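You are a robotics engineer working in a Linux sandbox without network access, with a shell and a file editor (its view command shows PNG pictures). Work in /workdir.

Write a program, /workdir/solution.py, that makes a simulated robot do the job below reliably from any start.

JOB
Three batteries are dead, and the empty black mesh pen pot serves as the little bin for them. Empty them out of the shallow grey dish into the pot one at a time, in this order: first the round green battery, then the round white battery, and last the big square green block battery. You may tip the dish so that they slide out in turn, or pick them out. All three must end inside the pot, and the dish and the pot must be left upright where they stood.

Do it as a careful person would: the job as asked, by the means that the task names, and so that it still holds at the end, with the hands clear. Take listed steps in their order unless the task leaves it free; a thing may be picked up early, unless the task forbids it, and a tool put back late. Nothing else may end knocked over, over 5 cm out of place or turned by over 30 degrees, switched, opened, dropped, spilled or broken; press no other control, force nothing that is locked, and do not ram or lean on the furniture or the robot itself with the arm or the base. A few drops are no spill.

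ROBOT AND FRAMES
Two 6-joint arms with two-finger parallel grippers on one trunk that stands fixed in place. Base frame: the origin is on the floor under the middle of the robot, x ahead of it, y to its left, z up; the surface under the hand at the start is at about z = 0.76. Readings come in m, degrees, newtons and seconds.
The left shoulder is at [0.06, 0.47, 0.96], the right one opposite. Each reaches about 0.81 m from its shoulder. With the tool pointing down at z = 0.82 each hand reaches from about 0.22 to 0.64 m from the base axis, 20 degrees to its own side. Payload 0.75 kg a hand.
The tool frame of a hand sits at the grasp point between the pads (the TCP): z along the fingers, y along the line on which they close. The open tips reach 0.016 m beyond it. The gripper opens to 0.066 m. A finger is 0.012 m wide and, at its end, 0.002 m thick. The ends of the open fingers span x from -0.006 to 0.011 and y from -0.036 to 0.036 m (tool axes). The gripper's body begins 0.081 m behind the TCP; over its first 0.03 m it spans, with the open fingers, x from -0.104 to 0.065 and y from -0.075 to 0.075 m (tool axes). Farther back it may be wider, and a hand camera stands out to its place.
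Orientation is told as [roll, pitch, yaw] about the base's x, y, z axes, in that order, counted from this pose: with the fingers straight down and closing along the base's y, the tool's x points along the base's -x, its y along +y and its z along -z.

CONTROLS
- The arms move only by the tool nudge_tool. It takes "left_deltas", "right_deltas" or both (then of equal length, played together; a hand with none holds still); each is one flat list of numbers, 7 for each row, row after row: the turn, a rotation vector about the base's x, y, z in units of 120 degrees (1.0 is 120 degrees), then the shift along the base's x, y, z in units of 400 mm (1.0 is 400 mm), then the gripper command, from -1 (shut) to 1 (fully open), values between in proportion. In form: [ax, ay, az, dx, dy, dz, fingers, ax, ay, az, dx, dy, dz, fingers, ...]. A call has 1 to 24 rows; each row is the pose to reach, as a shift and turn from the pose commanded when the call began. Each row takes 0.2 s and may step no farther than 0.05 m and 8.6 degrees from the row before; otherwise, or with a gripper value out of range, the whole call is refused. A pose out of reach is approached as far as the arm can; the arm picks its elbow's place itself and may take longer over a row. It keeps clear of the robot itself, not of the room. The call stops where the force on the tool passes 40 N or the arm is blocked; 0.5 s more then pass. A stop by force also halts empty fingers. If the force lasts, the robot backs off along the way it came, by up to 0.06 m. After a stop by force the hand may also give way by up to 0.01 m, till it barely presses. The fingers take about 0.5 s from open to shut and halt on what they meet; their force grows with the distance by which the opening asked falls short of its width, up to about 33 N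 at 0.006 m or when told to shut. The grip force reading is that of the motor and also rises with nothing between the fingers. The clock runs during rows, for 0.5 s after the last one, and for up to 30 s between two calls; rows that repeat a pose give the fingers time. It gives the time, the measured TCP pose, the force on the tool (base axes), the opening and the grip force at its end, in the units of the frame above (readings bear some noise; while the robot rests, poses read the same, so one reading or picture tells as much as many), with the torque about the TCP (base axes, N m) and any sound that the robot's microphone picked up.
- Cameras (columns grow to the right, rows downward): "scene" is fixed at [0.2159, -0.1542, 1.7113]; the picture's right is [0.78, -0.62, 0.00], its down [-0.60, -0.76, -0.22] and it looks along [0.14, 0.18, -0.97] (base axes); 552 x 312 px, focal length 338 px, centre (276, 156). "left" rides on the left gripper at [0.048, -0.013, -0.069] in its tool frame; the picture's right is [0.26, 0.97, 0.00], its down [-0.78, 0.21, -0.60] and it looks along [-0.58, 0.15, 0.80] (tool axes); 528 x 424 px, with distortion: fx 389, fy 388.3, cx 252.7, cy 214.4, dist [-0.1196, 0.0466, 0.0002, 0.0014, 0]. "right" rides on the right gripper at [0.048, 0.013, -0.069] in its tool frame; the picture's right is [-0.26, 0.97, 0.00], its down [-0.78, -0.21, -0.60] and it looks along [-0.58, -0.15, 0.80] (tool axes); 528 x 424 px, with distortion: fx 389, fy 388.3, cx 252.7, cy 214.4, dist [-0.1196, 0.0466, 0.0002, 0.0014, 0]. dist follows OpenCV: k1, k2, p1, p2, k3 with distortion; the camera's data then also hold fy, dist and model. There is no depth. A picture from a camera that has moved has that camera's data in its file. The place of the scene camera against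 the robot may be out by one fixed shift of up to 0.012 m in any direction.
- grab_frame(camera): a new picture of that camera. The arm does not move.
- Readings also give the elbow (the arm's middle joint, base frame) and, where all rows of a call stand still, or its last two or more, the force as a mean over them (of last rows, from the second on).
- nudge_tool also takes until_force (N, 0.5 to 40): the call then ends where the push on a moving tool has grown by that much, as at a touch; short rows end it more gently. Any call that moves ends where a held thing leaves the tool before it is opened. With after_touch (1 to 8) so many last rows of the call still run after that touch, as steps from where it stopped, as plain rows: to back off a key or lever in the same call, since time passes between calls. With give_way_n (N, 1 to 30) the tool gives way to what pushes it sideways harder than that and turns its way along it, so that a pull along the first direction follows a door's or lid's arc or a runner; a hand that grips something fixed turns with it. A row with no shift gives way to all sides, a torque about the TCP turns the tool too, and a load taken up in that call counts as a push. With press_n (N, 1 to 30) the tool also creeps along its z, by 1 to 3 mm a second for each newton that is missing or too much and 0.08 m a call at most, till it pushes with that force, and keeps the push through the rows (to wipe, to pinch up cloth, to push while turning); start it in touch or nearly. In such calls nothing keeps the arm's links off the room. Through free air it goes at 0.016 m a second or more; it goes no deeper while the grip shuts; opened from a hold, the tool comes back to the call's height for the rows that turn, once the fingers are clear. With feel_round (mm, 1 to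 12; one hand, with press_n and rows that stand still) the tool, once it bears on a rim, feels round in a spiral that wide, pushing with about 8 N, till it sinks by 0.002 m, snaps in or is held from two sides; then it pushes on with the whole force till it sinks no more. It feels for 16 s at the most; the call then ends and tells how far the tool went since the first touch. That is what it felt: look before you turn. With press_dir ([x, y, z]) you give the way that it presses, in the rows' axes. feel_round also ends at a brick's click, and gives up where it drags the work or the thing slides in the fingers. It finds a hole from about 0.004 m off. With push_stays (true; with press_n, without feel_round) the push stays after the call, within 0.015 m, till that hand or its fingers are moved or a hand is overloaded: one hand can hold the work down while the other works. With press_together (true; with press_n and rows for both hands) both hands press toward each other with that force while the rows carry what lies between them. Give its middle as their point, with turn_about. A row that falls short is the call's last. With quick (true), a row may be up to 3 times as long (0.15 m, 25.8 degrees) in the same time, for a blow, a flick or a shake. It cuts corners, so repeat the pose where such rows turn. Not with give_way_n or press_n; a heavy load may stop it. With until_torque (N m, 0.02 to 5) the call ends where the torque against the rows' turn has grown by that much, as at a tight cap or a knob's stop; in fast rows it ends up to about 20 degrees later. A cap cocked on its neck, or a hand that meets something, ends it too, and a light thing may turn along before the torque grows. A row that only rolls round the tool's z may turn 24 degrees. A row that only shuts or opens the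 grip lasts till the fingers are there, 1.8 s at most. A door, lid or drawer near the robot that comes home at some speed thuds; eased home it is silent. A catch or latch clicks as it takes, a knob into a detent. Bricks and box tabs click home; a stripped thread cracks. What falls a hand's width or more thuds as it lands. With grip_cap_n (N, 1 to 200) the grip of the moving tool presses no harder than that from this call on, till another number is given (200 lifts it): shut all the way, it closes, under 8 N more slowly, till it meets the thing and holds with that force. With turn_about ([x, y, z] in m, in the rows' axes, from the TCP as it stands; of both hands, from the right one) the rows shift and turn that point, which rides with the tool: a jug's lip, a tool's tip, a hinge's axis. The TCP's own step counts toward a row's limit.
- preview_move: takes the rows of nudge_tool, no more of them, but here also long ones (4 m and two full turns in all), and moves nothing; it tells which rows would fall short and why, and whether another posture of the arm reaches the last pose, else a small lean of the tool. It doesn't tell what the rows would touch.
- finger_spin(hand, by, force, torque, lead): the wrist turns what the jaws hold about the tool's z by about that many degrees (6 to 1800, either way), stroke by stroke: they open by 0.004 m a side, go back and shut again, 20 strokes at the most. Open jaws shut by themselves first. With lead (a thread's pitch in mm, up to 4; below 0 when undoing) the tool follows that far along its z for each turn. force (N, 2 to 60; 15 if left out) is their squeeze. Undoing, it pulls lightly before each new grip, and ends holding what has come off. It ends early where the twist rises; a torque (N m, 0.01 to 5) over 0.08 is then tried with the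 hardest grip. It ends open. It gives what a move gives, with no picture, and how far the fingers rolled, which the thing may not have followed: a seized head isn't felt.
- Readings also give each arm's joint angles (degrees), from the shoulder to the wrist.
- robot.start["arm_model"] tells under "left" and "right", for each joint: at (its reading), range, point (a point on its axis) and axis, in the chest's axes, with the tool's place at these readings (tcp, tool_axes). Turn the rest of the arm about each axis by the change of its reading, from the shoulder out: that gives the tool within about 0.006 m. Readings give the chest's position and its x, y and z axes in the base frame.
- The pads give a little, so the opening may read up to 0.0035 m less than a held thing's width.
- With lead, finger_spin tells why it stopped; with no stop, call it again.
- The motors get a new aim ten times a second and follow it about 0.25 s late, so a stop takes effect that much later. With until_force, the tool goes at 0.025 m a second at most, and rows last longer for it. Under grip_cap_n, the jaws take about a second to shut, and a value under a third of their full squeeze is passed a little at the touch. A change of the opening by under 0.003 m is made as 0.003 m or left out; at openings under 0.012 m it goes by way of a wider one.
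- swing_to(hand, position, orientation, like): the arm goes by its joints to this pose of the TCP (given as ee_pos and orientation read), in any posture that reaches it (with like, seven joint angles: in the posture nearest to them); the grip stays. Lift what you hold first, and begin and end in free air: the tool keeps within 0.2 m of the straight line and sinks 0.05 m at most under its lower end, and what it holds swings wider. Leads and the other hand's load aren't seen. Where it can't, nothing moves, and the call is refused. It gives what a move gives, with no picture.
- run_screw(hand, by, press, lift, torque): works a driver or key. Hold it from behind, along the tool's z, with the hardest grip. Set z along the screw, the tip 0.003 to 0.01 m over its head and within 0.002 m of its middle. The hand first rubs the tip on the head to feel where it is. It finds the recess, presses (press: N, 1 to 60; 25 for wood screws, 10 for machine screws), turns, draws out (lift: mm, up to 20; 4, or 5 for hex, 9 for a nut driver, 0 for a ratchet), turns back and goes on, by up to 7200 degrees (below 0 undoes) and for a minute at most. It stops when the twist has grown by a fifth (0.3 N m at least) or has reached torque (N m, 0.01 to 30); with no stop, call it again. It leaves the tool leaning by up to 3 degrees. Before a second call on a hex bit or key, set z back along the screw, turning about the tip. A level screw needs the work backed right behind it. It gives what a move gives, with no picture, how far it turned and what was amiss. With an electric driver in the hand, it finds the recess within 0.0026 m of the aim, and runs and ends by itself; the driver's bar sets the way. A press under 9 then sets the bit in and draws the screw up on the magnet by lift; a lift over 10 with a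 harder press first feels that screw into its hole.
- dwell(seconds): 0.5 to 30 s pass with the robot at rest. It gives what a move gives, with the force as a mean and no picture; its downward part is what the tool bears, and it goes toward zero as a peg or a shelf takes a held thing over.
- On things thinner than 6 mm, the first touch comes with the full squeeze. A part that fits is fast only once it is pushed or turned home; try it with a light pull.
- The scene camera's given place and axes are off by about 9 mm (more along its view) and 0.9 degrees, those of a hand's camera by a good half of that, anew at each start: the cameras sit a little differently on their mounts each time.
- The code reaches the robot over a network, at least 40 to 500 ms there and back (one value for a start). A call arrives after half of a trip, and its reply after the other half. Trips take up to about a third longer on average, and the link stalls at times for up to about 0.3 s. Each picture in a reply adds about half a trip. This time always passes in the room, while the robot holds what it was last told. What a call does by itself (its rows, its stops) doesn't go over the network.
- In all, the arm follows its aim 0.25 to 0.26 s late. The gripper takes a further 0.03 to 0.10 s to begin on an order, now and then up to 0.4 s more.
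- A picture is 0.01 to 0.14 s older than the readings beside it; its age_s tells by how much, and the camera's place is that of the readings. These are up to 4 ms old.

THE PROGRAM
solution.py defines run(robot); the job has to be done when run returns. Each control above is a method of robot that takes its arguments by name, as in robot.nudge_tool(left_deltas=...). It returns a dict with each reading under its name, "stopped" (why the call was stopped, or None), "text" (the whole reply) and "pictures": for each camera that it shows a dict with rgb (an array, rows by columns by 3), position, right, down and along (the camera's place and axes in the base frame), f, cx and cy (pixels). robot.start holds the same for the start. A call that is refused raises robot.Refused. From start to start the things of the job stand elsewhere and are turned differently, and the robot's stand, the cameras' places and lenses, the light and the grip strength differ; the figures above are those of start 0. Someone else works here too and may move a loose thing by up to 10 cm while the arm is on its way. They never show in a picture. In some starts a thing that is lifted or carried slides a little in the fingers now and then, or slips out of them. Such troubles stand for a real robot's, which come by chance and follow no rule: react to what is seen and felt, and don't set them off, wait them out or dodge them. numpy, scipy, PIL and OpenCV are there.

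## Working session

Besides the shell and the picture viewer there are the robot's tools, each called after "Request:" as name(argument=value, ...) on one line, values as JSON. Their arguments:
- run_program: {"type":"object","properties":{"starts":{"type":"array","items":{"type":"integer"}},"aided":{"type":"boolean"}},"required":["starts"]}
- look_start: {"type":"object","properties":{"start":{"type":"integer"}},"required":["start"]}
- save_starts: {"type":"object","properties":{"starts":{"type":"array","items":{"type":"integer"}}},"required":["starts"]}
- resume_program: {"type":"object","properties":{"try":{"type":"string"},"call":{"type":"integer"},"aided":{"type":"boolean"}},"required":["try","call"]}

Start 0 reads:
clock: 0.0
left_ee_pos: [0.3053, 0.1797, 1.118]
left_orientation: [0.5, 0.3, 0.0]
left_wrist_force: [-0.9, 0.4, -0.3]
left_wrist_torque: [-0.07, -0.03, -0.01]
left_width: 0.0661
left_gripper_force: 0.0
left_joint angles: [49.8, 5.7, 0.0, 71.7, -0.1, 103.2, 49.8]
left_elbow: [0.118, 0.402, 1.2531]
right_ee_pos: [0.2867, -0.0442, 1.0812]
right_orientation: [-0.6, 0.3, 0.1]
right_wrist_force: [1.4, 1.1, 1.8]
right_wrist_torque: [-0.03, -0.01, -0.02]
right_width: 0.0661
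right_gripper_force: 0.1
right_joint angles: [62.0, 29.1, 0.0, 43.8, 0.0, 107.8, 61.8]
right_elbow: [0.1528, -0.295, 1.1931]
chest position: [0.0, 0.0, 0.9599]
chest axes: [[1.0, -0.0002, 0.0], [0.0002, 1.0, 0.0], [0.0, 0.0, 1.0]]
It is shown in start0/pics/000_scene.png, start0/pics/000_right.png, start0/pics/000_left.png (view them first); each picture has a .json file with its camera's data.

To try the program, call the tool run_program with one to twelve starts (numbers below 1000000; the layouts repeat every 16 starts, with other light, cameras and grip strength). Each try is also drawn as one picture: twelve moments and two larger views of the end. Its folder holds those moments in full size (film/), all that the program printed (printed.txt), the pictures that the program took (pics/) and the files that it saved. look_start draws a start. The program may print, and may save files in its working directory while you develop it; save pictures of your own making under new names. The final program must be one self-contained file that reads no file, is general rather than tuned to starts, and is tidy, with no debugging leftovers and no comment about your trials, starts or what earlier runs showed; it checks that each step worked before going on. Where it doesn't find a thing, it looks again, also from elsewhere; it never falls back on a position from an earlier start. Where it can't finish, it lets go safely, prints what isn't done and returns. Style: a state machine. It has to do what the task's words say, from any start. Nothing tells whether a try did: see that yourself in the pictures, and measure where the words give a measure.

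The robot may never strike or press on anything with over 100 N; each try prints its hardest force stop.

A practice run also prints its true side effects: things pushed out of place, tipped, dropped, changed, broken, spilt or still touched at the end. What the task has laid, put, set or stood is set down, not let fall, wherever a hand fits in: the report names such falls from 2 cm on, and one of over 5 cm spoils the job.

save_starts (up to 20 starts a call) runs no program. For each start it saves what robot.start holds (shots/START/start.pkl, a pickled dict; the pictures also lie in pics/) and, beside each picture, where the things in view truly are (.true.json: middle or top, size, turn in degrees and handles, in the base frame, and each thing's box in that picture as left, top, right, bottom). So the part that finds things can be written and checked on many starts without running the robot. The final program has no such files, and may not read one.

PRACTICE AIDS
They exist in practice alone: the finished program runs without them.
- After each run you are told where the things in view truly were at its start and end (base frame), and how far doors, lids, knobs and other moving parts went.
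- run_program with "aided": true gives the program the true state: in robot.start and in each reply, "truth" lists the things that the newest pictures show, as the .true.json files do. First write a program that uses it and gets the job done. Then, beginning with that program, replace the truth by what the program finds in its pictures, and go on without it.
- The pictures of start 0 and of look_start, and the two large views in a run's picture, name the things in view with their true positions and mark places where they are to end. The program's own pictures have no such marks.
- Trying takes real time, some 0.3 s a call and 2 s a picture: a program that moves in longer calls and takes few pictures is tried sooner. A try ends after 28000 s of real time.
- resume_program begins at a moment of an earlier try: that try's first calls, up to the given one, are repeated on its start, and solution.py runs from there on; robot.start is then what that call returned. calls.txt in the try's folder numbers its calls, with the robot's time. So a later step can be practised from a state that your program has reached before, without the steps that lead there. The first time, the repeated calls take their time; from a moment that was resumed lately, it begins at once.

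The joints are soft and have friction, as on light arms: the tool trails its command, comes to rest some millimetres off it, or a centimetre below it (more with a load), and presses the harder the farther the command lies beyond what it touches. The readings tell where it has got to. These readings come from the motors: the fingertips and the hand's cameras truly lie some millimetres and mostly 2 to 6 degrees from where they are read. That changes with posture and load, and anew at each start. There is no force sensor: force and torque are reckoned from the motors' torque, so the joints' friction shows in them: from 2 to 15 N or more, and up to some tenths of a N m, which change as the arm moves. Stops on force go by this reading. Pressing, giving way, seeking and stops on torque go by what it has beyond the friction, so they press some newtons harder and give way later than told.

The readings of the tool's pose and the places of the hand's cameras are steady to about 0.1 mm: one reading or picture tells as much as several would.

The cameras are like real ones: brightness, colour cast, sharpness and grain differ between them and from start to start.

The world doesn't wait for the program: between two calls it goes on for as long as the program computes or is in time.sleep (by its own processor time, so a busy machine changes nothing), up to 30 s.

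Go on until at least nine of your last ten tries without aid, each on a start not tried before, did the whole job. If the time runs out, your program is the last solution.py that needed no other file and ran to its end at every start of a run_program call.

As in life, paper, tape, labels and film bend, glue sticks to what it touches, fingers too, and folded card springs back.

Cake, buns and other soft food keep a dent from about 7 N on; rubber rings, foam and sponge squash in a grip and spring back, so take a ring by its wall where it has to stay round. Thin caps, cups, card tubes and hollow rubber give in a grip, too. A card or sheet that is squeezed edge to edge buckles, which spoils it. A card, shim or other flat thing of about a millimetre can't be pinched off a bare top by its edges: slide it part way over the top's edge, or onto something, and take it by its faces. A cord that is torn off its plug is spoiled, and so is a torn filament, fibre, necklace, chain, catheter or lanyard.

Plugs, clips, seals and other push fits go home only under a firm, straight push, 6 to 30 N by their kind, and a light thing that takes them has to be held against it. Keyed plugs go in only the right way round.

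```bash
cd /workdir; ls -laR . | head -50; cat start0/pics/*.json; nproc; free -g; python3 -c "import cv2, numpy, scipy; print(cv2.__version__, numpy.__version__, scipy.__version__)"; pip list 2>/dev/null
```

```text
.:
total 16
drwxr-xr-x  4 agent agent 4096 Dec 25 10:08 .
drwxr-xr-x 22 root  root  4096 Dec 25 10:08 ..
drwxr-xr-x  2 agent agent 4096 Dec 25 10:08 pics
drwxr-xr-x  3 agent agent 4096 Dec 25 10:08 start0

./pics:
total 8
drwxr-xr-x 2 agent agent 4096 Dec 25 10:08 .
drwxr-xr-x 4 agent agent 4096 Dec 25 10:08 ..

./start0:
total 12
drwxr-xr-x 3 agent agent 4096 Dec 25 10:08 .
drwxr-xr-x 4 agent agent 4096 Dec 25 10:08 ..
drwxr-xr-x 2 agent agent 4096 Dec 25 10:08 pics

./start0/pics:
total 832
drwxr-xr-x 2 agent agent   4096 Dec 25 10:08 .
drwxr-xr-x 3 agent agent   4096 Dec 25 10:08 ..
-rw-r--r-- 1 agent agent    276 Jan  1  1970 000_left.json
-rw-r--r-- 1 agent agent 279730 Jan  1  1970 000_left.png
-rw-r--r-- 1 agent agent    279 Jan  1  1970 000_right.json
-rw-r--r-- 1 agent agent 261936 Jan  1  1970 000_right.png
-rw-r--r-- 1 agent agent    196 Jan  1  1970 000_scene.json
-rw-r--r-- 1 agent agent 283209 Jan  1  1970 000_scene.png
{"position": [0.2572, 0.1656, 1.1879], "right": [-0.2554, 0.9668, 0.0094], "down": [0.7786, 0.1999, 0.5949], "along": [0.5733, 0.1593, -0.8037], "f": 389.0, "cx": 252.7, "cy": 214.4, "fy": 388.3, "dist": [-0.1196, 0.0466, 0.0002, 0.0014, 0], "model": "radial", "age_s": 0.025}{"position": [0.2397, -0.0316, 1.1507], "right": [0.2543, 0.9671, -0.0122], "down": [0.7796, -0.1975, 0.5945], "along": [0.5725, -0.1606, -0.8041], "f": 389.0, "cx": 252.7, "cy": 214.4, "fy": 388.3, "dist": [-0.1196, 0.0466, 0.0002, 0.0014, 0], "model": "radial", "age_s": 0.023}{"position": [0.2159, -0.1542, 1.7113], "right": [0.784, -0.6207, 0.0], "down":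 [-0.605, -0.7641, -0.2239], "along": [0.139, 0.1755, -0.9746], "f": 337.5, "cx": 276.0, "cy": 156.0, "age_s": 0.064}2
               total        used        free      shared  buff/cache   available
Mem:               3           0           3           0           0           3
Swap:              0           0           0
4.12.0 2.3.5 1.16.1
```

View /workdir/start0/pics/000_scene.png

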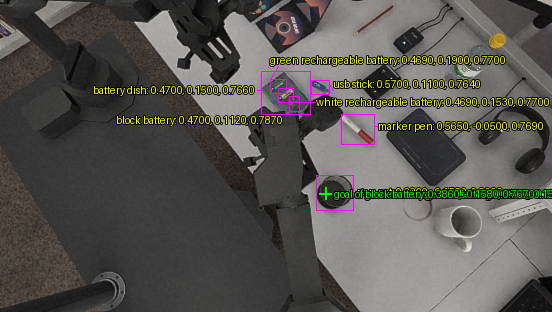

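View /workdir/start0/pics/000_right.png

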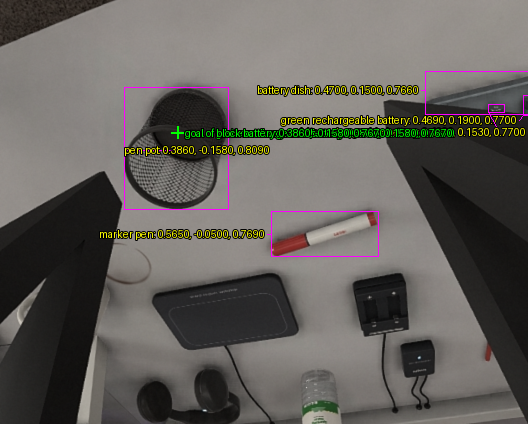

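View /workdir/start0/pics/000_left.png

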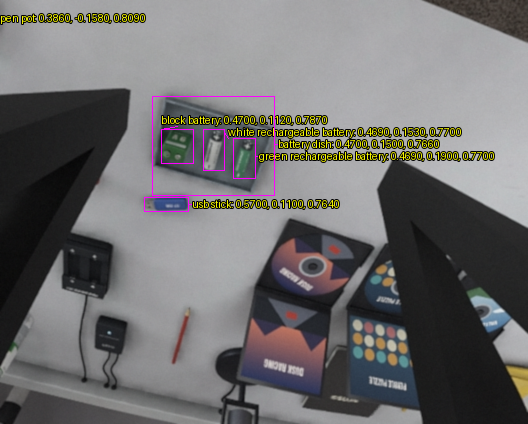

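Request:
save_starts(starts=[0,1,2,3,4,5,6,7,8,9,10,11,12,13,14,15])

```text
shots/0: start.pkl, pics/000_scene.true.json, pics/000_right.true.json, pics/000_left.true.json
shots/1: start.pkl, pics/000_scene.true.json, pics/000_right.true.json, pics/000_left.true.json
shots/2: start.pkl, pics/000_scene.true.json, pics/000_right.true.json, pics/000_left.true.json
shots/3: start.pkl, pics/000_scene.true.json, pics/000_right.true.json, pics/000_left.true.json
shots/4: start.pkl, pics/000_scene.true.json, pics/000_right.true.json, pics/000_left.true.json
shots/5: start.pkl, pics/000_scene.true.json, pics/000_right.true.json, pics/000_left.true.json
shots/6: start.pkl, pics/000_scene.true.json, pics/000_right.true.json, pics/000_left.true.json
shots/7: start.pkl, pics/000_scene.true.json, pics/000_right.true.json, pics/000_left.true.json
shots/8: start.pkl, pics/000_scene.true.json, pics/000_right.true.json, pics/000_left.true.json
shots/9: start.pkl, pics/000_scene.true.json, pics/000_right.true.json, pics/000_left.true.json
shots/10: start.pkl, pics/000_scene.true.json, pics/000_right.true.json, pics/000_left.true.json
shots/11: start.pkl, pics/000_scene.true.json, pics/000_right.true.json, pics/000_left.true.json
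shots/12: start.pkl, pics/000_scene.true.json, pics/000_right.true.json, pics/000_left.true.json
shots/13: start.pkl, pics/000_scene.true.json, pics/000_right.true.json, pics/000_left.true.json
shots/14: start.pkl, pics/000_scene.true.json, pics/000_right.true.json, pics/000_left.true.json
shots/15: start.pkl, pics/000_scene.true.json, pics/000_right.true.json, pics/000_left.true.json
```

```bash
cd /workdir; ls -R shots/0; cat shots/0/pics/000_scene.true.json; echo; python3 -c "
import pickle, numpy as np
s=pickle.load(open('shots/0/start.pkl','rb'))
def show(d,ind=0):
    for k,v in d.items():
        if isinstance(v,dict):
            print(' '*ind,k,':'); show(v,ind+2)
        elif isinstance(v,np.ndarray) and v.size>30: print(' '*ind,k,v.shape,v.dtype)
        else: print(' '*ind,k,repr(v))
show(s)
"
```

```text
shots/0:
pics
start.pkl

shots/0/pics:
000_left.json
000_left.png
000_left.true.json
000_right.json
000_right.png
000_right.true.json
000_scene.json
000_scene.png
000_scene.true.json
{"time_s": 0.0, "things": [{"name": "green rechargeable battery", "centre": [0.469, 0.19, 0.77], "size": [0.014, 0.05, 0.014], "yaw": -90.0, "tilt": 0, "foot_top_z": [0.763, 0.777], "box": [270, 79, 286, 93]}, {"name": "pen pot", "centre": [0.386, -0.158, 0.809], "size": [0.08, 0.08, 0.098], "yaw": -106.0, "tilt": 0, "foot_top_z": [0.76, 0.858], "box": [316, 175, 353, 210]}, {"name": "white rechargeable battery", "centre": [0.469, 0.153, 0.77], "size": [0.014, 0.05, 0.014], "yaw": -90.0, "tilt": 0, "foot_top_z": [0.763, 0.777], "box": [278, 88, 293, 102]}, {"name": "block battery", "centre": [0.47, 0.112, 0.787], "size": [0.026, 0.018, 0.048], "yaw": -90.0, "tilt": 0, "foot_top_z": [0.763, 0.811], "box": [289, 96, 299, 111]}, {"name": "battery dish", "centre": [0.47, 0.15, 0.766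], "size": [0.13, 0.09, 0.012], "yaw": -90.0, "tilt": 0, "foot_top_z": [0.76, 0.772], "box": [261, 71, 310, 114]}, {"name": "marker pen", "centre": [0.565, -0.05, 0.769], "size": [0.135, 0.02, 0.018], "yaw": -82.0, "tilt": 0, "foot_top_z": [0.76, 0.778], "box": [341, 114, 374, 144]}, {"name": "usb stick", "centre": [0.57, 0.11, 0.764], "size": [0.058, 0.018, 0.009], "yaw": -70.0, "tilt": 0, "foot_top_z": [0.76, 0.769], "box": [311, 80, 329, 94]}]}
 stopped None
 text 'clock: 0.0\nleft_ee_pos: [0.3053, 0.1797, 1.118]\nleft_orientation: [0.5, 0.3, 0.0]\nleft_wrist_force: [-0.9, 0.4, -0.3]\nleft_wrist_torque: [-0.07, -0.03, -0.01]\nleft_width: 0.0661\nleft_gripper_force: 0.0\nleft_joint angles: [49.8, 5.7, 0.0, 71.7, -0.1, 103.2, 49.8]\nleft_elbow: [0.118, 0.402, 1.2531]\nright_ee_pos: [0.2867, -0.0442, 1.0812]\nright_orientation: [-0.6, 0.3, 0.1]\nright_wrist_force: [1.4, 1.1, 1.8]\nright_wrist_torque: [-0.03, -0.01, -0.02]\nright_width: 0.0661\nright_gripper_force: 0.1\nright_joint angles: [62.0, 29.1, 0.0, 43.8, 0.0, 107.8, 61.8]\nright_elbow: [0.1528, -0.295, 1.1931]\nchest position: [0.0, 0.0, 0.9599]\nchest axes: [[1.0, -0.0002, 0.0], [0.0002, 1.0, 0.0], [0.0, 0.0, 1.0]]'
 clock 0.0
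 left_ee_pos [0.3053, 0.1797, 1.118]
 left_orientation [0.5, 0.3, 0.0]
 left_wrist_force [-0.9, 0.4, -0.3]
 left_wrist_torque [-0.07, -0.03, -0.01]
 left_width 0.0661
 left_gripper_force 0.0
 left_joint angles [49.8, 5.7, 0.0, 71.7, -0.1, 103.2, 49.8]
 left_elbow [0.118, 0.402, 1.2531]
 right_ee_pos [0.2867, -0.0442, 1.0812]
 right_orientation [-0.6, 0.3, 0.1]
 right_wrist_force [1.4, 1.1, 1.8]
 right_wrist_torque [-0.03, -0.01, -0.02]
 right_width 0.0661
 right_gripper_force 0.1
 right_joint angles [62.0, 29.1, 0.0, 43.8, 0.0, 107.8, 61.8]
 right_elbow [0.1528, -0.295, 1.1931]
 chest position [0.0, 0.0, 0.9599]
 chest axes [[1.0, -0.0002, 0.0], [0.0002, 1.0, 0.0], [0.0, 0.0, 1.0]]
 pictures :
   scene :
     position array([ 0.2159, -0.1542,  1.7113])
     right array([ 0.784 , -0.6207,  0.    ])
     down array([-0.605 , -0.7641, -0.2239])
     along array([ 0.139 ,  0.1755, -0.9746])
     f 337.5
     cx 276.0
     cy 156.0
     age_s 0.064
     rgb (312, 552, 3) uint8
   right :
     position array([ 0.2397, -0.0316,  1.1507])
     right array([ 0.2543,  0.9671, -0.0122])
     down array([ 0.7796, -0.1975,  0.5945])
     along array([ 0.5725, -0.1606, -0.8041])
     f 389.0
     cx 252.7
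     cy 214.4
     fy 388.3
     dist array([-0.1196,  0.0466,  0.0002,  0.0014,  0.    ])
     model 'radial'
     age_s 0.023
     rgb (424, 528, 3) uint8
   left :
     position array([0.2572, 0.1656, 1.1879])
     right array([-0.2554,  0.9668,  0.0094])
     down array([0.7786, 0.1999, 0.5949])
     along array([ 0.5733,  0.1593, -0.8037])
     f 389.0
     cx 252.7
     cy 214.4
     fy 388.3
     dist array([-0.1196,  0.0466,  0.0002,  0.0014,  0.    ])
     model 'radial'
     age_s 0.025
     rgb (424, 528, 3) uint8
 arm_model :
   left :
     at [49.85, 5.73, 0.0, 71.67, -0.06, 103.16, 49.76]
     range [[-175.0, 175.0], [-104.0, 70.0], [0.0, 0.0], [2.0, 178.0], [-175.0, 175.0], [-105.0, 126.0], [-175.0, 175.0]]
     point [[0.06, 0.47, -0.048], [0.06, 0.47, 0.0], [0.06, 0.47, 0.0], [0.1175, 0.4018, 0.2926], [0.2434, 0.2526, 0.3362], [0.3063, 0.178, 0.358], [0.3057, 0.1789, 0.2532]]
     axis [[0.0, 0.0, -1.0], [0.7643, 0.6448, 0.0], [0.0, 0.0, 0.0], [0.7643, 0.6448, 0.0], [-0.6293, 0.7459, -0.2181], [0.7642, 0.645, 0.0011], [0.0055, -0.0081, 1.0]]
     slides [False, False, False, False, False, False, False]
     tcp [0.3053, 0.1797, 0.1582]
     tool_axes [[-1.0, 0.0005, 0.0047], [0.0005, 1.0, 0.0081], [-0.0047, 0.0081, -1.0]]
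   right :
     at [61.98, 29.14, 0.0, 43.79, 0.05, 107.81, 61.84]
     range [[-175.0, 175.0], [-104.0, 70.0], [0.0, 0.0], [2.0, 178.0], [-175.0, 175.0], [-105.0, 126.0], [-175.0, 175.0]]
     point [[0.06, -0.47, -0.0481], [0.06, -0.47, 0.0], [0.06, -0.47, 0.0], [0.1531, -0.2951, 0.233], [0.2429, -0.1263, 0.2917], [0.2878, -0.0419, 0.321], [0.2871, -0.0431, 0.2163]]
     axis [[0.0, 0.0, 1.0], [-0.8828, 0.4698, 0.0], [0.0, 0.0, 0.0], [-0.8828, 0.4698, 0.0], [0.4491, 0.8439, 0.2934], [-0.8829, 0.4696, 0.0008], [-0.0068, -0.0111, -0.9999]]
     slides [False, False, False, False, False, False, False]
     tcp [0.2865, -0.0442, 0.1213]
     tool_axes [[-1.0, -0.0019, 0.006], [-0.002, 0.9999, -0.0111], [-0.006, -0.0111, -0.9999]]
```

```bash
cd /workdir; mkdir -p viz; python3 -c "
import cv2, numpy as np
for half in range(2):
    ims=[cv2.imread(f'shots/{i}/pics/000_scene.png') for i in range(half*8,half*8+8)]
    ims=[cv2.resize(i,None,fx=1.5,fy=1.5,interpolation=cv2.INTER_CUBIC) for i in ims]
    m=np.vstack([np.hstack(ims[r*2:r*2+2]) for r in range(4)])
    cv2.imwrite(f'viz/scenes{half}.png',m)
"
```

```text
(no output)
```

View /workdir/viz/scenes0.png

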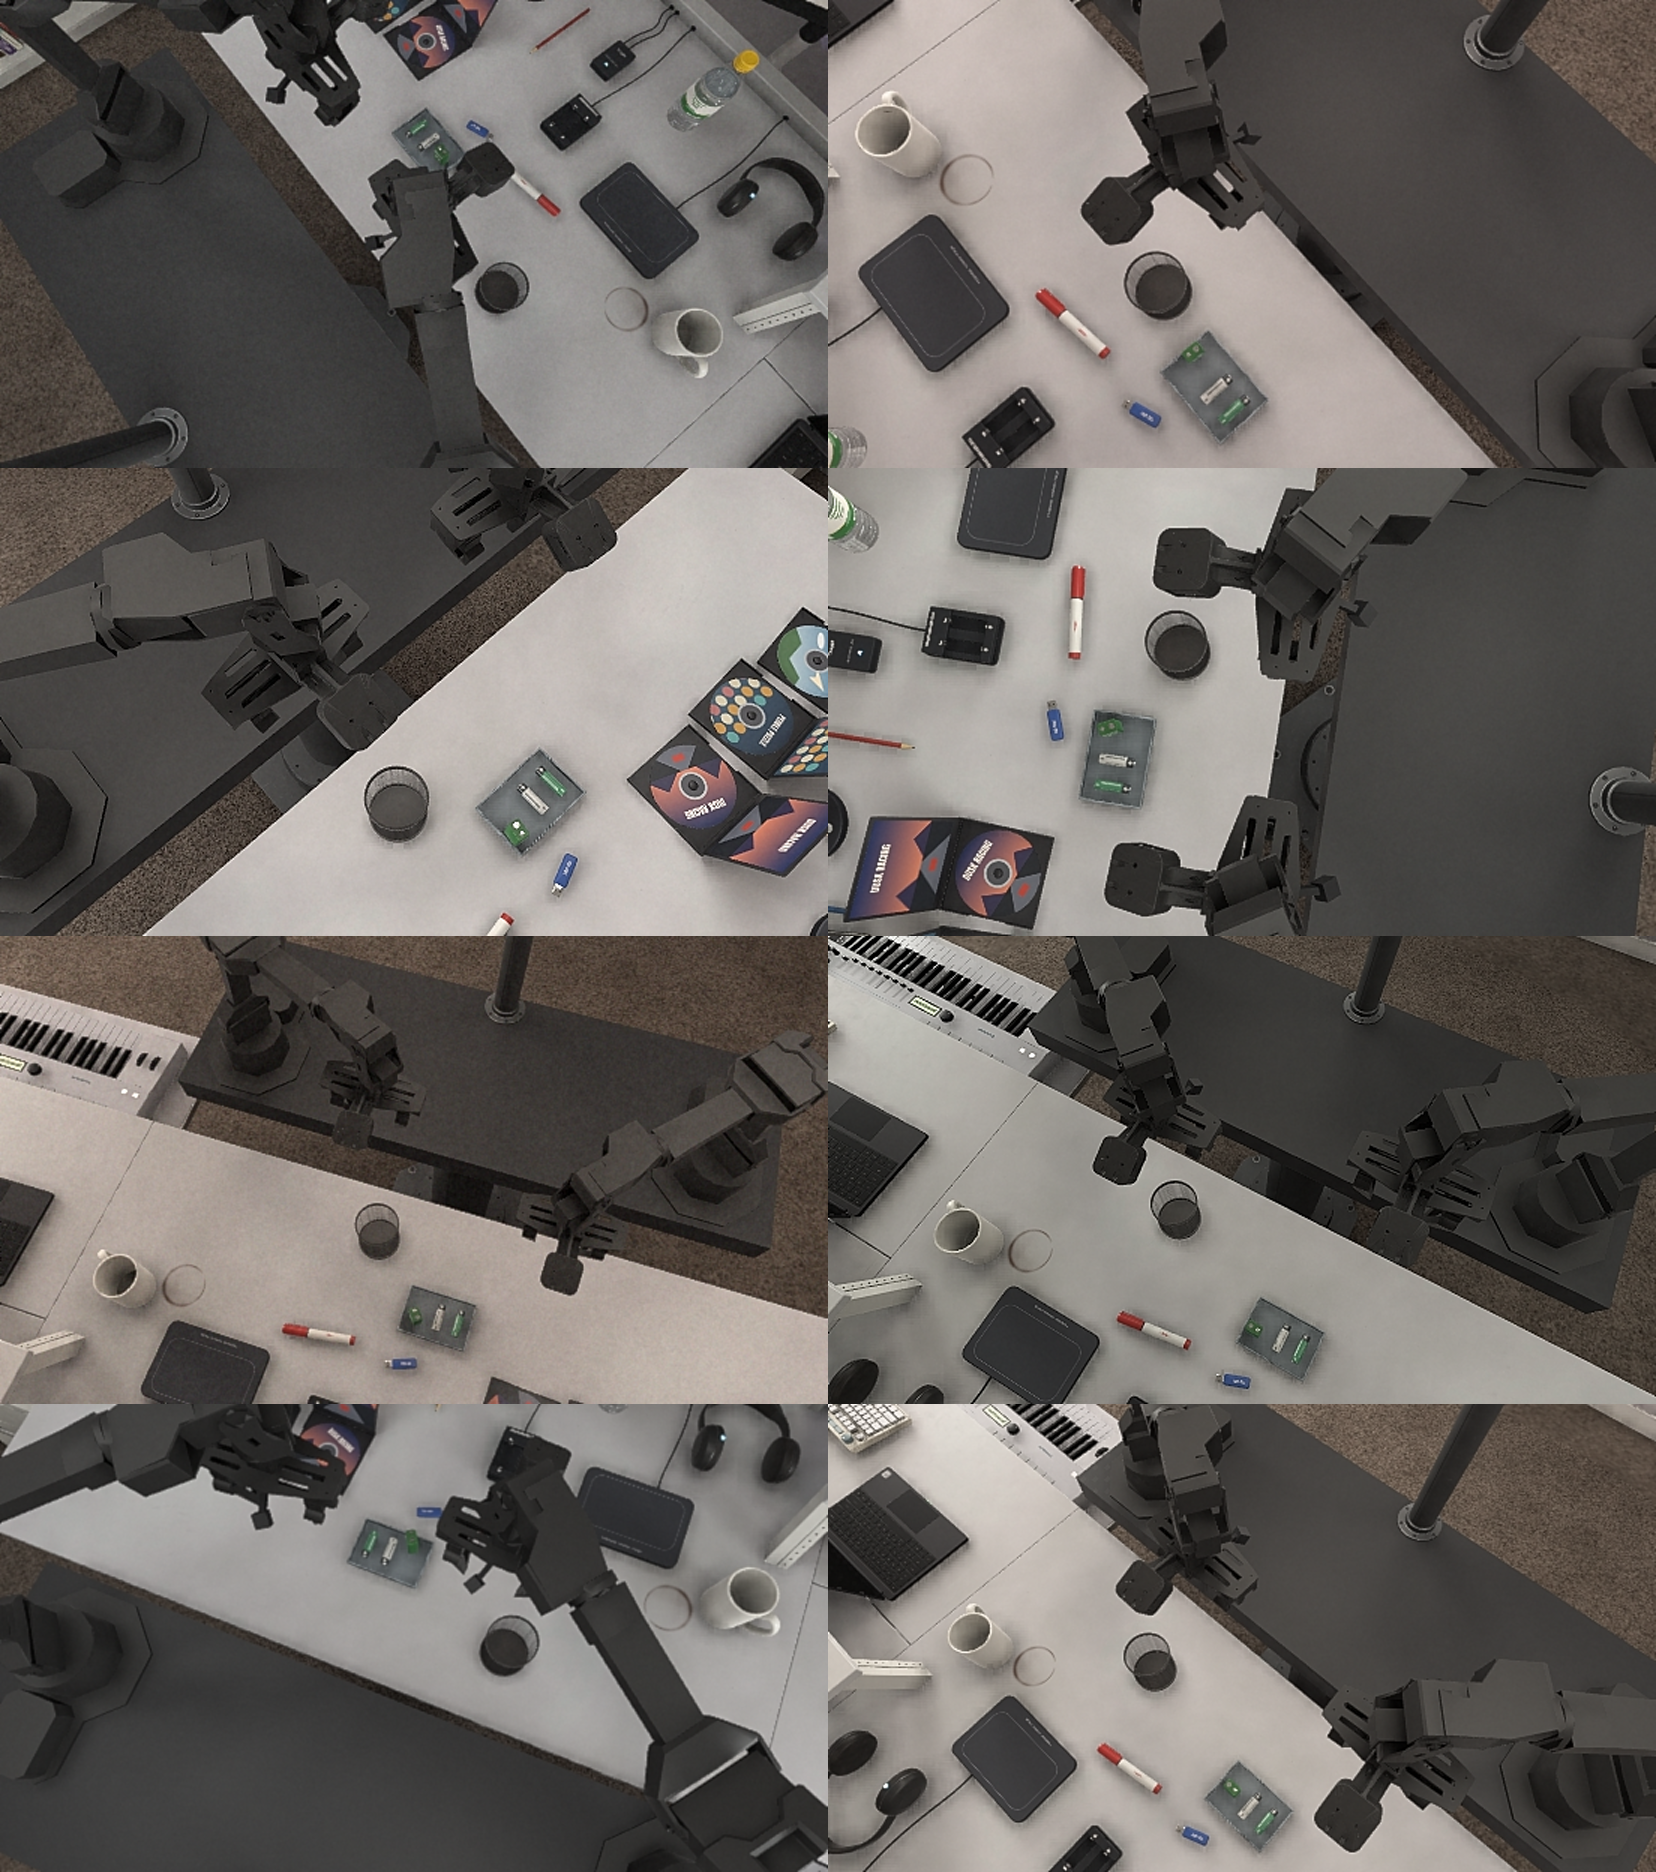

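```bash
cd /workdir; python3 -c "
import json,pickle
for i in range(16):
    t={}
    for c in ('scene','left','right'):
        for x in json.load(open(f'shots/{i}/pics/000_{c}.true.json'))['things']: t[x['name']]=x
    s=pickle.load(open(f'shots/{i}/start.pkl','rb'))
    print(i, s['left_ee_pos'], s['right_ee_pos'], s['pictures']['scene']['position'], s['chest position'])
    for n in sorted(t):
        x=t[n]; print('   ',n[:14].ljust(14),x['centre'],x['size'],x['yaw'],x['tilt'])
"
```

```text
0 [0.3053, 0.1797, 1.118] [0.2867, -0.0442, 1.0812] [ 0.2159 -0.1542  1.7113] [0.0, 0.0, 0.9599]
    battery dish   [0.47, 0.15, 0.766] [0.13, 0.09, 0.012] -90.0 0
    block battery  [0.47, 0.112, 0.787] [0.026, 0.018, 0.048] -90.0 0
    green recharge [0.469, 0.19, 0.77] [0.014, 0.05, 0.014] -90.0 0
    marker pen     [0.565, -0.05, 0.769] [0.135, 0.02, 0.018] -82.0 0
    pen pot        [0.386, -0.158, 0.809] [0.08, 0.08, 0.098] -106.0 0
    usb stick      [0.57, 0.11, 0.764] [0.058, 0.018, 0.009] -70.0 0
    white recharge [0.469, 0.153, 0.77] [0.014, 0.05, 0.014] -90.0 0
1 [0.4087, 0.2947, 1.0444] [0.2851, -0.0529, 1.0429] [0.3881 0.1206 1.6836] [0.0001, 0.0002, 0.9599]
    battery dish   [0.42, 0.099, 0.766] [0.13, 0.09, 0.012] -90.0 0
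    block battery  [0.412, 0.047, 0.787] [0.026, 0.018, 0.048] 177.0 0
    flying game ca [0.57, 0.579, 0.764] [0.13, 0.14, 0.007] -86.0 0Traceback (most recent call last):
  File "<string>", line 10, in <module>
    x=t[n]; print('   ',n[:14].ljust(14),x['centre'],x['size'],x['yaw'],x['tilt'])
                                                     ~^^^^^^^^
KeyError: 'size'
```

```bash
cd /workdir; python3 -c "
import json,pickle
for i in range(16):
    t={}
    for c in ('scene','left','right'):
        for x in json.load(open(f'shots/{i}/pics/000_{c}.true.json'))['things']: t[x['name']]=x
    s=pickle.load(open(f'shots/{i}/start.pkl','rb'))
    print(i, s['left_ee_pos'], s['right_ee_pos'], s['pictures']['scene']['position'], s['pictures']['scene']['f'], s['pictures']['scene']['rgb'].shape, s['pictures']['left']['f'])
    for n in sorted(t):
        x=t[n]; print('   ',n[:14].ljust(14),x.get('centre'),x.get('size'),x.get('yaw'),x.get('tilt'), '' if 'size' in x else x)
"
```

```text
0 [0.3053, 0.1797, 1.118] [0.2867, -0.0442, 1.0812] [ 0.2159 -0.1542  1.7113] 337.5 (312, 552, 3) 389.0
    battery dish   [0.47, 0.15, 0.766] [0.13, 0.09, 0.012] -90.0 0 
    block battery  [0.47, 0.112, 0.787] [0.026, 0.018, 0.048] -90.0 0 
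    green recharge [0.469, 0.19, 0.77] [0.014, 0.05, 0.014] -90.0 0 
    marker pen     [0.565, -0.05, 0.769] [0.135, 0.02, 0.018] -82.0 0 
    pen pot        [0.386, -0.158, 0.809] [0.08, 0.08, 0.098] -106.0 0 
    usb stick      [0.57, 0.11, 0.764] [0.058, 0.018, 0.009] -70.0 0 
    white recharge [0.469, 0.153, 0.77] [0.014, 0.05, 0.014] -90.0 0 
1 [0.4087, 0.2947, 1.0444] [0.2851, -0.0529, 1.0429] [0.3881 0.1206 1.6836] 428.6 (312, 552, 3) 389.0
    battery dish   [0.42, 0.099, 0.766] [0.13, 0.09, 0.012] -90.0 0 
    block battery  [0.412, 0.047, 0.787] [0.026, 0.018, 0.048] 177.0 0 
    flying game ca [0.57, 0.579, 0.764] [0.13, 0.14, 0.007] -86.0 0 
    flying game ca [0.661, 0.586, 0.832] None None None {'name': 'flying game case lid', 'centre': [0.661, 0.586, 0.832], 'handles': [[0.687, 0.587, 0.895]], 'moves': 'turns', 'axis': [-0.07, 1.0, 0.0], 'pivot': [0.636, 0.584, 0.769], 'now': 112.0, 'shut_open': [0.0, 115.0]}
    flying game di [0.566, 0.579, 0.764] [0.12, 0.12, 0.001] -56.0 0 
    green recharge [0.419, 0.142, 0.77] [0.014, 0.05, 0.014] -90.0 15 
    marker pen     [0.515, -0.1, 0.769] [0.135, 0.02, 0.018] -82.0 0 
    pen pot        [0.389, -0.049, 0.809] [0.08, 0.08, 0.098] 108.0 0 
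    puzzle game ca [0.556, 0.432, 0.764] [0.13, 0.14, 0.007] -89.0 0 
    puzzle game ca [0.643, 0.433, 0.833] None None None {'name': 'puzzle game case lid', 'centre': [0.643, 0.433, 0.833], 'handles': [[0.664, 0.434, 0.898]], 'moves': 'turns', 'axis': [-0.02, 1.0, 0.0], 'pivot': [0.622, 0.433, 0.769], 'now': 108.0, 'shut_open': [0.0, 115.0]}
    puzzle game di [0.552, 0.432, 0.764] [0.12, 0.12, 0.001] -84.0 0 
    racing game ca [0.564, 0.285, 0.764] [0.13, 0.14, 0.007] -93.0 0 
    racing game ca [0.659, 0.28, 0.83] None None None {'name': 'racing game case lid', 'centre': [0.659, 0.28, 0.83], 'handles': [[0.687, 0.278, 0.892]], 'moves': 'turns', 'axis': [0.05, 1.0, 0.0], 'pivot': [0.63, 0.281, 0.769], 'now': 115.0, 'shut_open': [0.0, 115.0]}
    racing game di [0.56, 0.285, 0.764] [0.12, 0.12, 0.001] -113.0 0 
    usb stick      [0.52, 0.06, 0.764] [0.058, 0.018, 0.009] -70.0 0 
    white recharge [0.419, 0.105, 0.77] [0.014, 0.05, 0.014] -90.0 15 
2 [0.2655, 0.1169, 1.0903] [0.2628, -0.123, 1.0807] [ 0.5085 -0.2077  1.6418] 428.6 (312, 552, 3) 389.0
    battery dish   [0.47, 0.05, 0.766] [0.13, 0.09, 0.012] -90.0 0 
    block battery  [0.488, -0.001, 0.787] [0.026, 0.018, 0.048] 171.0 0 
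    green recharge [0.469, 0.09, 0.77] [0.014, 0.05, 0.014] -90.0 0 
    marker pen     [0.565, -0.15, 0.769] [0.135, 0.02, 0.018] -82.0 0 
    pen pot        [0.357, -0.097, 0.809] [0.08, 0.08, 0.098] 138.0 0 
    white recharge [0.469, 0.053, 0.77] [0.014, 0.05, 0.014] -90.0 0 
3 [0.2619, 0.1248, 1.0849] [0.2643, -0.1193, 1.0988] [0.3008 0.0287 1.6854] 428.6 (312, 552, 3) 389.0
    battery dish   [0.47, 0.05, 0.766] [0.13, 0.09, 0.012] -90.0 0 
    block battery  [0.484, 0.009, 0.787] [0.026, 0.018, 0.048] -153.0 0 
    green recharge [0.469, 0.09, 0.77] [0.014, 0.05, 0.014] -90.0 0 
    marker pen     [0.565, -0.15, 0.769] [0.135, 0.02, 0.018] -82.0 0 
    pen pot        [0.404, -0.116, 0.809] [0.08, 0.08, 0.098] -134.0 0 
    white recharge [0.469, 0.053, 0.77] [0.014, 0.05, 0.014] -90.0 0 
4 [0.3646, 0.2052, 1.0441] [0.2626, -0.1229, 1.0955] [0.7022 0.0923 1.9595] 428.6 (312, 552, 3) 389.0
    battery dish   [0.47, 0.05, 0.766] [0.13, 0.09, 0.012] -90.0 0 
    block battery  [0.484, 0.012, 0.787] [0.026, 0.018, 0.048] 39.0 0 
    green recharge [0.469, 0.09, 0.77] [0.014, 0.05, 0.014] -90.0 0 
    marker pen     [0.565, -0.15, 0.769] [0.135, 0.02, 0.018] -82.0 0 
    pen pot        [0.357, -0.103, 0.809] [0.08, 0.08, 0.098] 119.0 0 
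    puzzle game ca [0.606, 0.382, 0.764] [0.13, 0.14, 0.007] -89.0 0 
    puzzle game ca [0.693, 0.384, 0.833] None None None {'name': 'puzzle game case lid', 'centre': [0.693, 0.384, 0.833], 'handles': [[0.714, 0.384, 0.898]], 'moves': 'turns', 'axis': [-0.02, 1.0, 0.0], 'pivot': [0.672, 0.383, 0.769], 'now': 108.0, 'shut_open': [0.0, 115.0]}
    puzzle game di [0.602, 0.382, 0.764] [0.12, 0.12, 0.001] -84.0 0 
    racing game ca [0.614, 0.235, 0.764] [0.13, 0.14, 0.007] -93.0 0 
    racing game ca [0.709, 0.23, 0.83] None None None {'name': 'racing game case lid', 'centre': [0.709, 0.23, 0.83], 'handles': [[0.737, 0.228, 0.892]], 'moves': 'turns', 'axis': [0.05, 1.0, 0.0], 'pivot': [0.68, 0.231, 0.769], 'now': 115.0, 'shut_open': [0.0, 115.0]}
    racing game di [0.61, 0.235, 0.764] [0.12, 0.12, 0.001] -113.0 0 
    usb stick      [0.57, 0.01, 0.764] [0.058, 0.018, 0.009] -70.0 0 
    white recharge [0.469, 0.053, 0.77] [0.014, 0.05, 0.014] -90.0 0 
5 [0.2954, 0.1961, 1.0987] [0.3372, -0.108, 1.0426] [0.5733 0.1208 1.6683] 331.7 (312, 552, 3) 389.0
    battery dish   [0.47, 0.15, 0.766] [0.13, 0.09, 0.012] -90.0 0 
    block battery  [0.482, 0.102, 0.787] [0.026, 0.018, 0.048] -90.0 0 
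    green recharge [0.469, 0.188, 0.77] [0.014, 0.05, 0.014] -90.0 15 
    marker pen     [0.565, -0.05, 0.769] [0.135, 0.02, 0.018] -82.0 0 
    pen pot        [0.369, -0.118, 0.809] [0.08, 0.08, 0.098] 152.0 0 
    usb stick      [0.57, 0.11, 0.764] [0.058, 0.018, 0.009] -70.0 0 
    white recharge [0.469, 0.151, 0.77] [0.014, 0.05, 0.014] -90.0 15 
6 [0.313, 0.1661, 1.1073] [0.3451, -0.0802, 1.0434] [ 0.1136 -0.0791  1.6898] 365.4 (312, 552, 3) 389.0
    battery charge [0.67, -0.04, 0.773] [0.072, 0.105, 0.027] -90.0 0 
    battery dish   [0.42, 0.1, 0.766] [0.13, 0.09, 0.012] -90.0 0 
    block battery  [0.446, 0.07, 0.787] [0.026, 0.018, 0.048] -149.0 0 
    gamepad chargi [0.64, -0.27, 0.766] [0.2, 0.14, 0.012] -90.0 0 
    green recharge [0.419, 0.14, 0.77] [0.014, 0.05, 0.014] -90.0 0 
    marker pen     [0.515, -0.1, 0.769] [0.135, 0.02, 0.018] -82.0 0 
    pen pot        [0.326, -0.145, 0.809] [0.08, 0.08, 0.098] -171.0 0 
    racing game ca [0.564, 0.285, 0.764] [0.13, 0.14, 0.007] -93.0 0 
    racing game di [0.56, 0.285, 0.764] [0.12, 0.12, 0.001] -113.0 0 
    usb stick      [0.52, 0.06, 0.764] [0.058, 0.018, 0.009] -70.0 0 
    white recharge [0.419, 0.103, 0.77] [0.014, 0.05, 0.014] -90.0 0 
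7 [0.3, 0.1887, 1.094] [0.2643, -0.1188, 1.0758] [0.4739 0.1274 1.6681] 333.3 (312, 552, 3) 389.0
    battery dish   [0.42, 0.1, 0.766] [0.13, 0.09, 0.012] -90.0 0 
    block battery  [0.42, 0.062, 0.787] [0.026, 0.018, 0.048] -90.0 0 
    green recharge [0.419, 0.14, 0.77] [0.014, 0.05, 0.014] -90.0 0 
    marker pen     [0.515, -0.1, 0.769] [0.135, 0.02, 0.018] -82.0 0 
    pen pot        [0.356, -0.197, 0.809] [0.08, 0.08, 0.098] -97.0 0 
    racing game ca [0.564, 0.285, 0.764] [0.13, 0.14, 0.007] -93.0 0 
    racing game di [0.56, 0.285, 0.764] [0.12, 0.12, 0.001] -113.0 0 
    usb stick      [0.52, 0.06, 0.764] [0.058, 0.018, 0.009] -70.0 0 
    white recharge [0.419, 0.103, 0.77] [0.014, 0.05, 0.014] -90.0 0 
8 [0.3514, 0.2268, 1.0441] [0.3424, -0.0909, 1.0434] [ 0.3962 -0.1471  1.6661] 428.6 (312, 552, 3) 389.0
    battery charge [0.67, -0.04, 0.773] [0.072, 0.105, 0.027] -90.0 0 
    battery dish   [0.42, 0.1, 0.766] [0.13, 0.09, 0.012] -90.0 0 
    block battery  [0.399, 0.059, 0.787] [0.026, 0.018, 0.048] -37.0 0 
    green recharge [0.419, 0.14, 0.77] [0.014, 0.05, 0.014] -90.0 0 
    marker pen     [0.515, -0.1, 0.769] [0.135, 0.02, 0.018] -82.0 0 
    pen pot        [0.365, -0.136, 0.809] [0.08, 0.08, 0.098] -144.0 0 
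    puzzle game ca [0.556, 0.432, 0.764] [0.13, 0.14, 0.007] -89.0 0 
    puzzle game ca [0.643, 0.434, 0.833] None None None {'name': 'puzzle game case lid', 'centre': [0.643, 0.434, 0.833], 'handles': [[0.664, 0.434, 0.898]], 'moves': 'turns', 'axis': [-0.02, 1.0, 0.0], 'pivot': [0.622, 0.433, 0.769], 'now': 108.0, 'shut_open': [0.0, 115.0]}
    puzzle game di [0.552, 0.432, 0.764] [0.12, 0.12, 0.001] -84.0 0 
    racing game ca [0.564, 0.285, 0.764] [0.13, 0.14, 0.007] -93.0 0 
    racing game ca [0.659, 0.28, 0.83] None None None {'name': 'racing game case lid', 'centre': [0.659, 0.28, 0.83], 'handles': [[0.687, 0.278, 0.892]], 'moves': 'turns', 'axis': [0.05, 1.0, 0.0], 'pivot': [0.63, 0.281, 0.769], 'now': 115.0, 'shut_open': [0.0, 115.0]}
    racing game di [0.56, 0.285, 0.764] [0.12, 0.12, 0.001] -113.0 0 
    usb stick      [0.52, 0.06, 0.764] [0.058, 0.018, 0.009] -70.0 0 
    white recharge [0.419, 0.103, 0.77] [0.014, 0.05, 0.014] -90.0 0 
9 [0.3132, 0.1653, 1.1031] [0.3175, -0.1566, 1.0883] [ 0.3907 -0.0608  1.6889] 428.6 (312, 552, 3) 389.0
    battery dish   [0.47, 0.05, 0.766] [0.13, 0.09, 0.012] -90.0 0 
    block battery  [0.47, 0.012, 0.787] [0.026, 0.018, 0.048] -90.0 0 
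    green recharge [0.469, 0.09, 0.77] [0.014, 0.05, 0.014] -90.0 0 
    marker pen     [0.565, -0.15, 0.769] [0.135, 0.02, 0.018] -82.0 0 
    pen pot        [0.358, -0.114, 0.809] [0.08, 0.08, 0.098] -45.0 0 
    usb stick      [0.57, 0.01, 0.764] [0.058, 0.018, 0.009] -70.0 0 
    white recharge [0.469, 0.053, 0.77] [0.014, 0.05, 0.014] -90.0 0 
10 [0.3223, 0.1472, 1.0445] [0.3404, -0.0977, 1.0434] [ 0.3621 -0.1156  2.0513] 428.6 (312, 552, 3) 389.0
    battery charge [0.67, -0.04, 0.773] [0.072, 0.105, 0.027] -90.0 0 
    battery dish   [0.42, 0.1, 0.766] [0.13, 0.09, 0.012] -90.0 0 
    block battery  [0.397, 0.053, 0.787] [0.026, 0.018, 0.048] -146.0 0 
    gamepad chargi [0.64, -0.27, 0.766] [0.2, 0.14, 0.012] -90.0 0 
    green recharge [0.419, 0.14, 0.77] [0.014, 0.05, 0.014] -90.0 0 
    marker pen     [0.515, -0.1, 0.769] [0.135, 0.02, 0.018] -82.0 0 
    pen pot        [0.38, -0.157, 0.809] [0.08, 0.08, 0.098] 78.0 0 
    racing game ca [0.564, 0.285, 0.764] [0.13, 0.14, 0.007] -93.0 0 
    racing game ca [0.659, 0.28, 0.83] None None None {'name': 'racing game case lid', 'centre': [0.659, 0.28, 0.83], 'handles': [[0.687, 0.278, 0.892]], 'moves': 'turns', 'axis': [0.05, 1.0, 0.0], 'pivot': [0.63, 0.281, 0.769], 'now': 115.0, 'shut_open': [0.0, 115.0]}
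    racing game di [0.56, 0.285, 0.764] [0.12, 0.12, 0.001] -113.0 0 
    usb stick      [0.52, 0.06, 0.764] [0.058, 0.018, 0.009] -70.0 0 
    white recharge [0.419, 0.103, 0.77] [0.014, 0.05, 0.014] -90.0 0 
11 [0.3149, 0.163, 1.0443] [0.327, -0.1346, 1.0439] [ 0.0295 -0.1697  1.6641] 394.1 (312, 552, 3) 389.0
    battery charge [0.67, -0.04, 0.773] [0.072, 0.105, 0.027] -90.0 0 
    battery dish   [0.42, 0.099, 0.766] [0.13, 0.09, 0.012] -90.0 0 
    block battery  [0.451, 0.052, 0.787] [0.026, 0.018, 0.048] 88.0 0 
    gamepad chargi [0.64, -0.27, 0.766] [0.2, 0.14, 0.012] -90.0 0 
    green recharge [0.419, 0.142, 0.77] [0.014, 0.05, 0.014] -90.0 15 
    marker pen     [0.515, -0.1, 0.769] [0.135, 0.02, 0.018] -82.0 0 
    pen pot        [0.339, -0.191, 0.809] [0.08, 0.08, 0.098] 86.0 0 
    racing game ca [0.564, 0.285, 0.764] [0.13, 0.14, 0.007] -93.0 0 
    racing game ca [0.659, 0.28, 0.83] None None None {'name': 'racing game case lid', 'centre': [0.659, 0.28, 0.83], 'handles': [[0.687, 0.278, 0.892]], 'moves': 'turns', 'axis': [0.05, 1.0, 0.0], 'pivot': [0.63, 0.281, 0.769], 'now': 115.0, 'shut_open': [0.0, 115.0]}
    racing game di [0.56, 0.285, 0.764] [0.12, 0.12, 0.001] -113.0 0 
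    usb stick      [0.52, 0.06, 0.764] [0.058, 0.018, 0.009] -70.0 0 
    white recharge [0.419, 0.105, 0.77] [0.014, 0.05, 0.014] -90.0 15 
12 [0.3594, 0.2144, 1.0441] [0.2767, -0.0881, 1.0908] [0.3753 0.034  1.6979] 357.7 (312, 552, 3) 389.0
    battery dish   [0.47, 0.1, 0.766] [0.13, 0.09, 0.012] -90.0 0 
    block battery  [0.497, 0.063, 0.787] [0.026, 0.018, 0.048] 16.0 0 
    green recharge [0.469, 0.14, 0.77] [0.014, 0.05, 0.014] -90.0 0 
    marker pen     [0.565, -0.1, 0.769] [0.135, 0.02, 0.018] -82.0 0 
    pen pot        [0.368, -0.082, 0.809] [0.08, 0.08, 0.098] 150.0 0 
    puzzle game ca [0.606, 0.432, 0.764] [0.13, 0.14, 0.007] -89.0 0 
    puzzle game ca [0.693, 0.434, 0.833] None None None {'name': 'puzzle game case lid', 'centre': [0.693, 0.434, 0.833], 'handles': [[0.714, 0.434, 0.898]], 'moves': 'turns', 'axis': [-0.02, 1.0, 0.0], 'pivot': [0.672, 0.433, 0.769], 'now': 108.0, 'shut_open': [0.0, 115.0]}
    puzzle game di [0.602, 0.432, 0.764] [0.12, 0.12, 0.001] -84.0 0 
    racing game ca [0.614, 0.285, 0.764] [0.13, 0.14, 0.007] -93.0 0 
    racing game ca [0.709, 0.28, 0.83] None None None {'name': 'racing game case lid', 'centre': [0.709, 0.28, 0.83], 'handles': [[0.737, 0.278, 0.892]], 'moves': 'turns', 'axis': [0.05, 1.0, 0.0], 'pivot': [0.68, 0.281, 0.769], 'now': 115.0, 'shut_open': [0.0, 115.0]}
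    racing game di [0.61, 0.285, 0.764] [0.12, 0.12, 0.001] -113.0 0 
    usb stick      [0.57, 0.06, 0.764] [0.058, 0.018, 0.009] -70.0 0 
    white recharge [0.469, 0.103, 0.77] [0.014, 0.05, 0.014] -90.0 0 
13 [0.3124, 0.1675, 1.0897] [0.3336, -0.1179, 1.043] [0.6714 0.1023 1.9673] 428.6 (312, 552, 3) 389.0
    battery charge [0.67, -0.04, 0.773] [0.072, 0.105, 0.027] -90.0 0 
    battery dish   [0.42, 0.1, 0.766] [0.13, 0.09, 0.012] -90.0 0 
    block battery  [0.445, 0.059, 0.787] [0.026, 0.018, 0.048] -120.0 0 
    gamepad chargi [0.64, -0.27, 0.766] [0.2, 0.14, 0.012] -90.0 0 
    green recharge [0.419, 0.14, 0.77] [0.014, 0.05, 0.014] -90.0 0 
    marker pen     [0.515, -0.1, 0.769] [0.135, 0.02, 0.018] -82.0 0 
    pen pot        [0.366, -0.135, 0.809] [0.08, 0.08, 0.098] 179.0 0 
    racing game ca [0.564, 0.285, 0.764] [0.13, 0.14, 0.007] -93.0 0 
    racing game ca [0.659, 0.28, 0.83] None None None {'name': 'racing game case lid', 'centre': [0.659, 0.28, 0.83], 'handles': [[0.687, 0.278, 0.892]], 'moves': 'turns', 'axis': [0.05, 1.0, 0.0], 'pivot': [0.63, 0.281, 0.769], 'now': 115.0, 'shut_open': [0.0, 115.0]}
    racing game di [0.56, 0.285, 0.764] [0.12, 0.12, 0.001] -113.0 0 
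    usb stick      [0.52, 0.06, 0.764] [0.058, 0.018, 0.009] -70.0 0 
    white recharge [0.419, 0.103, 0.77] [0.014, 0.05, 0.014] -90.0 0 
14 [0.2627, 0.1245, 1.0729] [0.3394, -0.0999, 1.0435] [ 0.494  -0.0776  1.6452] 428.6 (312, 552, 3) 389.0
    battery dish   [0.47, 0.05, 0.766] [0.13, 0.09, 0.012] -90.0 0 
    block battery  [0.486, 0.015, 0.787] [0.026, 0.018, 0.048] 141.0 0 
    green recharge [0.469, 0.09, 0.77] [0.014, 0.05, 0.014] -90.0 0 
    marker pen     [0.565, -0.15, 0.769] [0.135, 0.02, 0.018] -82.0 0 
    pen pot        [0.478, -0.099, 0.809] [0.08, 0.08, 0.098] -75.0 0 
    usb stick      [0.57, 0.01, 0.764] [0.058, 0.018, 0.009] -70.0 0 
    white recharge [0.469, 0.053, 0.77] [0.014, 0.05, 0.014] -90.0 0 
15 [0.3652, 0.2046, 1.0446] [0.3268, -0.1358, 1.0439] [0.433  0.1299 1.6574] 428.6 (312, 552, 3) 389.0
    battery dish   [0.47, 0.05, 0.766] [0.13, 0.09, 0.012] -90.0 0 
    block battery  [0.49, 0.01, 0.787] [0.026, 0.018, 0.048] 69.0 0 
    green recharge [0.469, 0.09, 0.77] [0.014, 0.05, 0.014] -90.0 0 
    marker pen     [0.565, -0.15, 0.769] [0.135, 0.02, 0.018] -82.0 0 
    pen pot        [0.445, -0.095, 0.809] [0.08, 0.08, 0.098] -88.0 0 
    puzzle game ca [0.606, 0.382, 0.764] [0.13, 0.14, 0.007] -89.0 0 
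    puzzle game ca [0.693, 0.384, 0.833] None None None {'name': 'puzzle game case lid', 'centre': [0.693, 0.384, 0.833], 'handles': [[0.714, 0.384, 0.898]], 'moves': 'turns', 'axis': [-0.02, 1.0, 0.0], 'pivot': [0.672, 0.383, 0.769], 'now': 108.0, 'shut_open': [0.0, 115.0]}
    puzzle game di [0.602, 0.382, 0.764] [0.12, 0.12, 0.001] -84.0 0 
    racing game ca [0.614, 0.235, 0.764] [0.13, 0.14, 0.007] -93.0 0 
    racing game ca [0.709, 0.23, 0.83] None None None {'name': 'racing game case lid', 'centre': [0.709, 0.23, 0.83], 'handles': [[0.737, 0.228, 0.892]], 'moves': 'turns', 'axis': [0.05, 1.0, 0.0], 'pivot': [0.68, 0.231, 0.769], 'now': 115.0, 'shut_open': [0.0, 115.0]}
    racing game di [0.61, 0.235, 0.764] [0.12, 0.12, 0.001] -113.0 0 
    usb stick      [0.57, 0.01, 0.764] [0.058, 0.018, 0.009] -70.0 0 
    white recharge [0.469, 0.053, 0.77] [0.014, 0.05, 0.014] -90.0 0 
```

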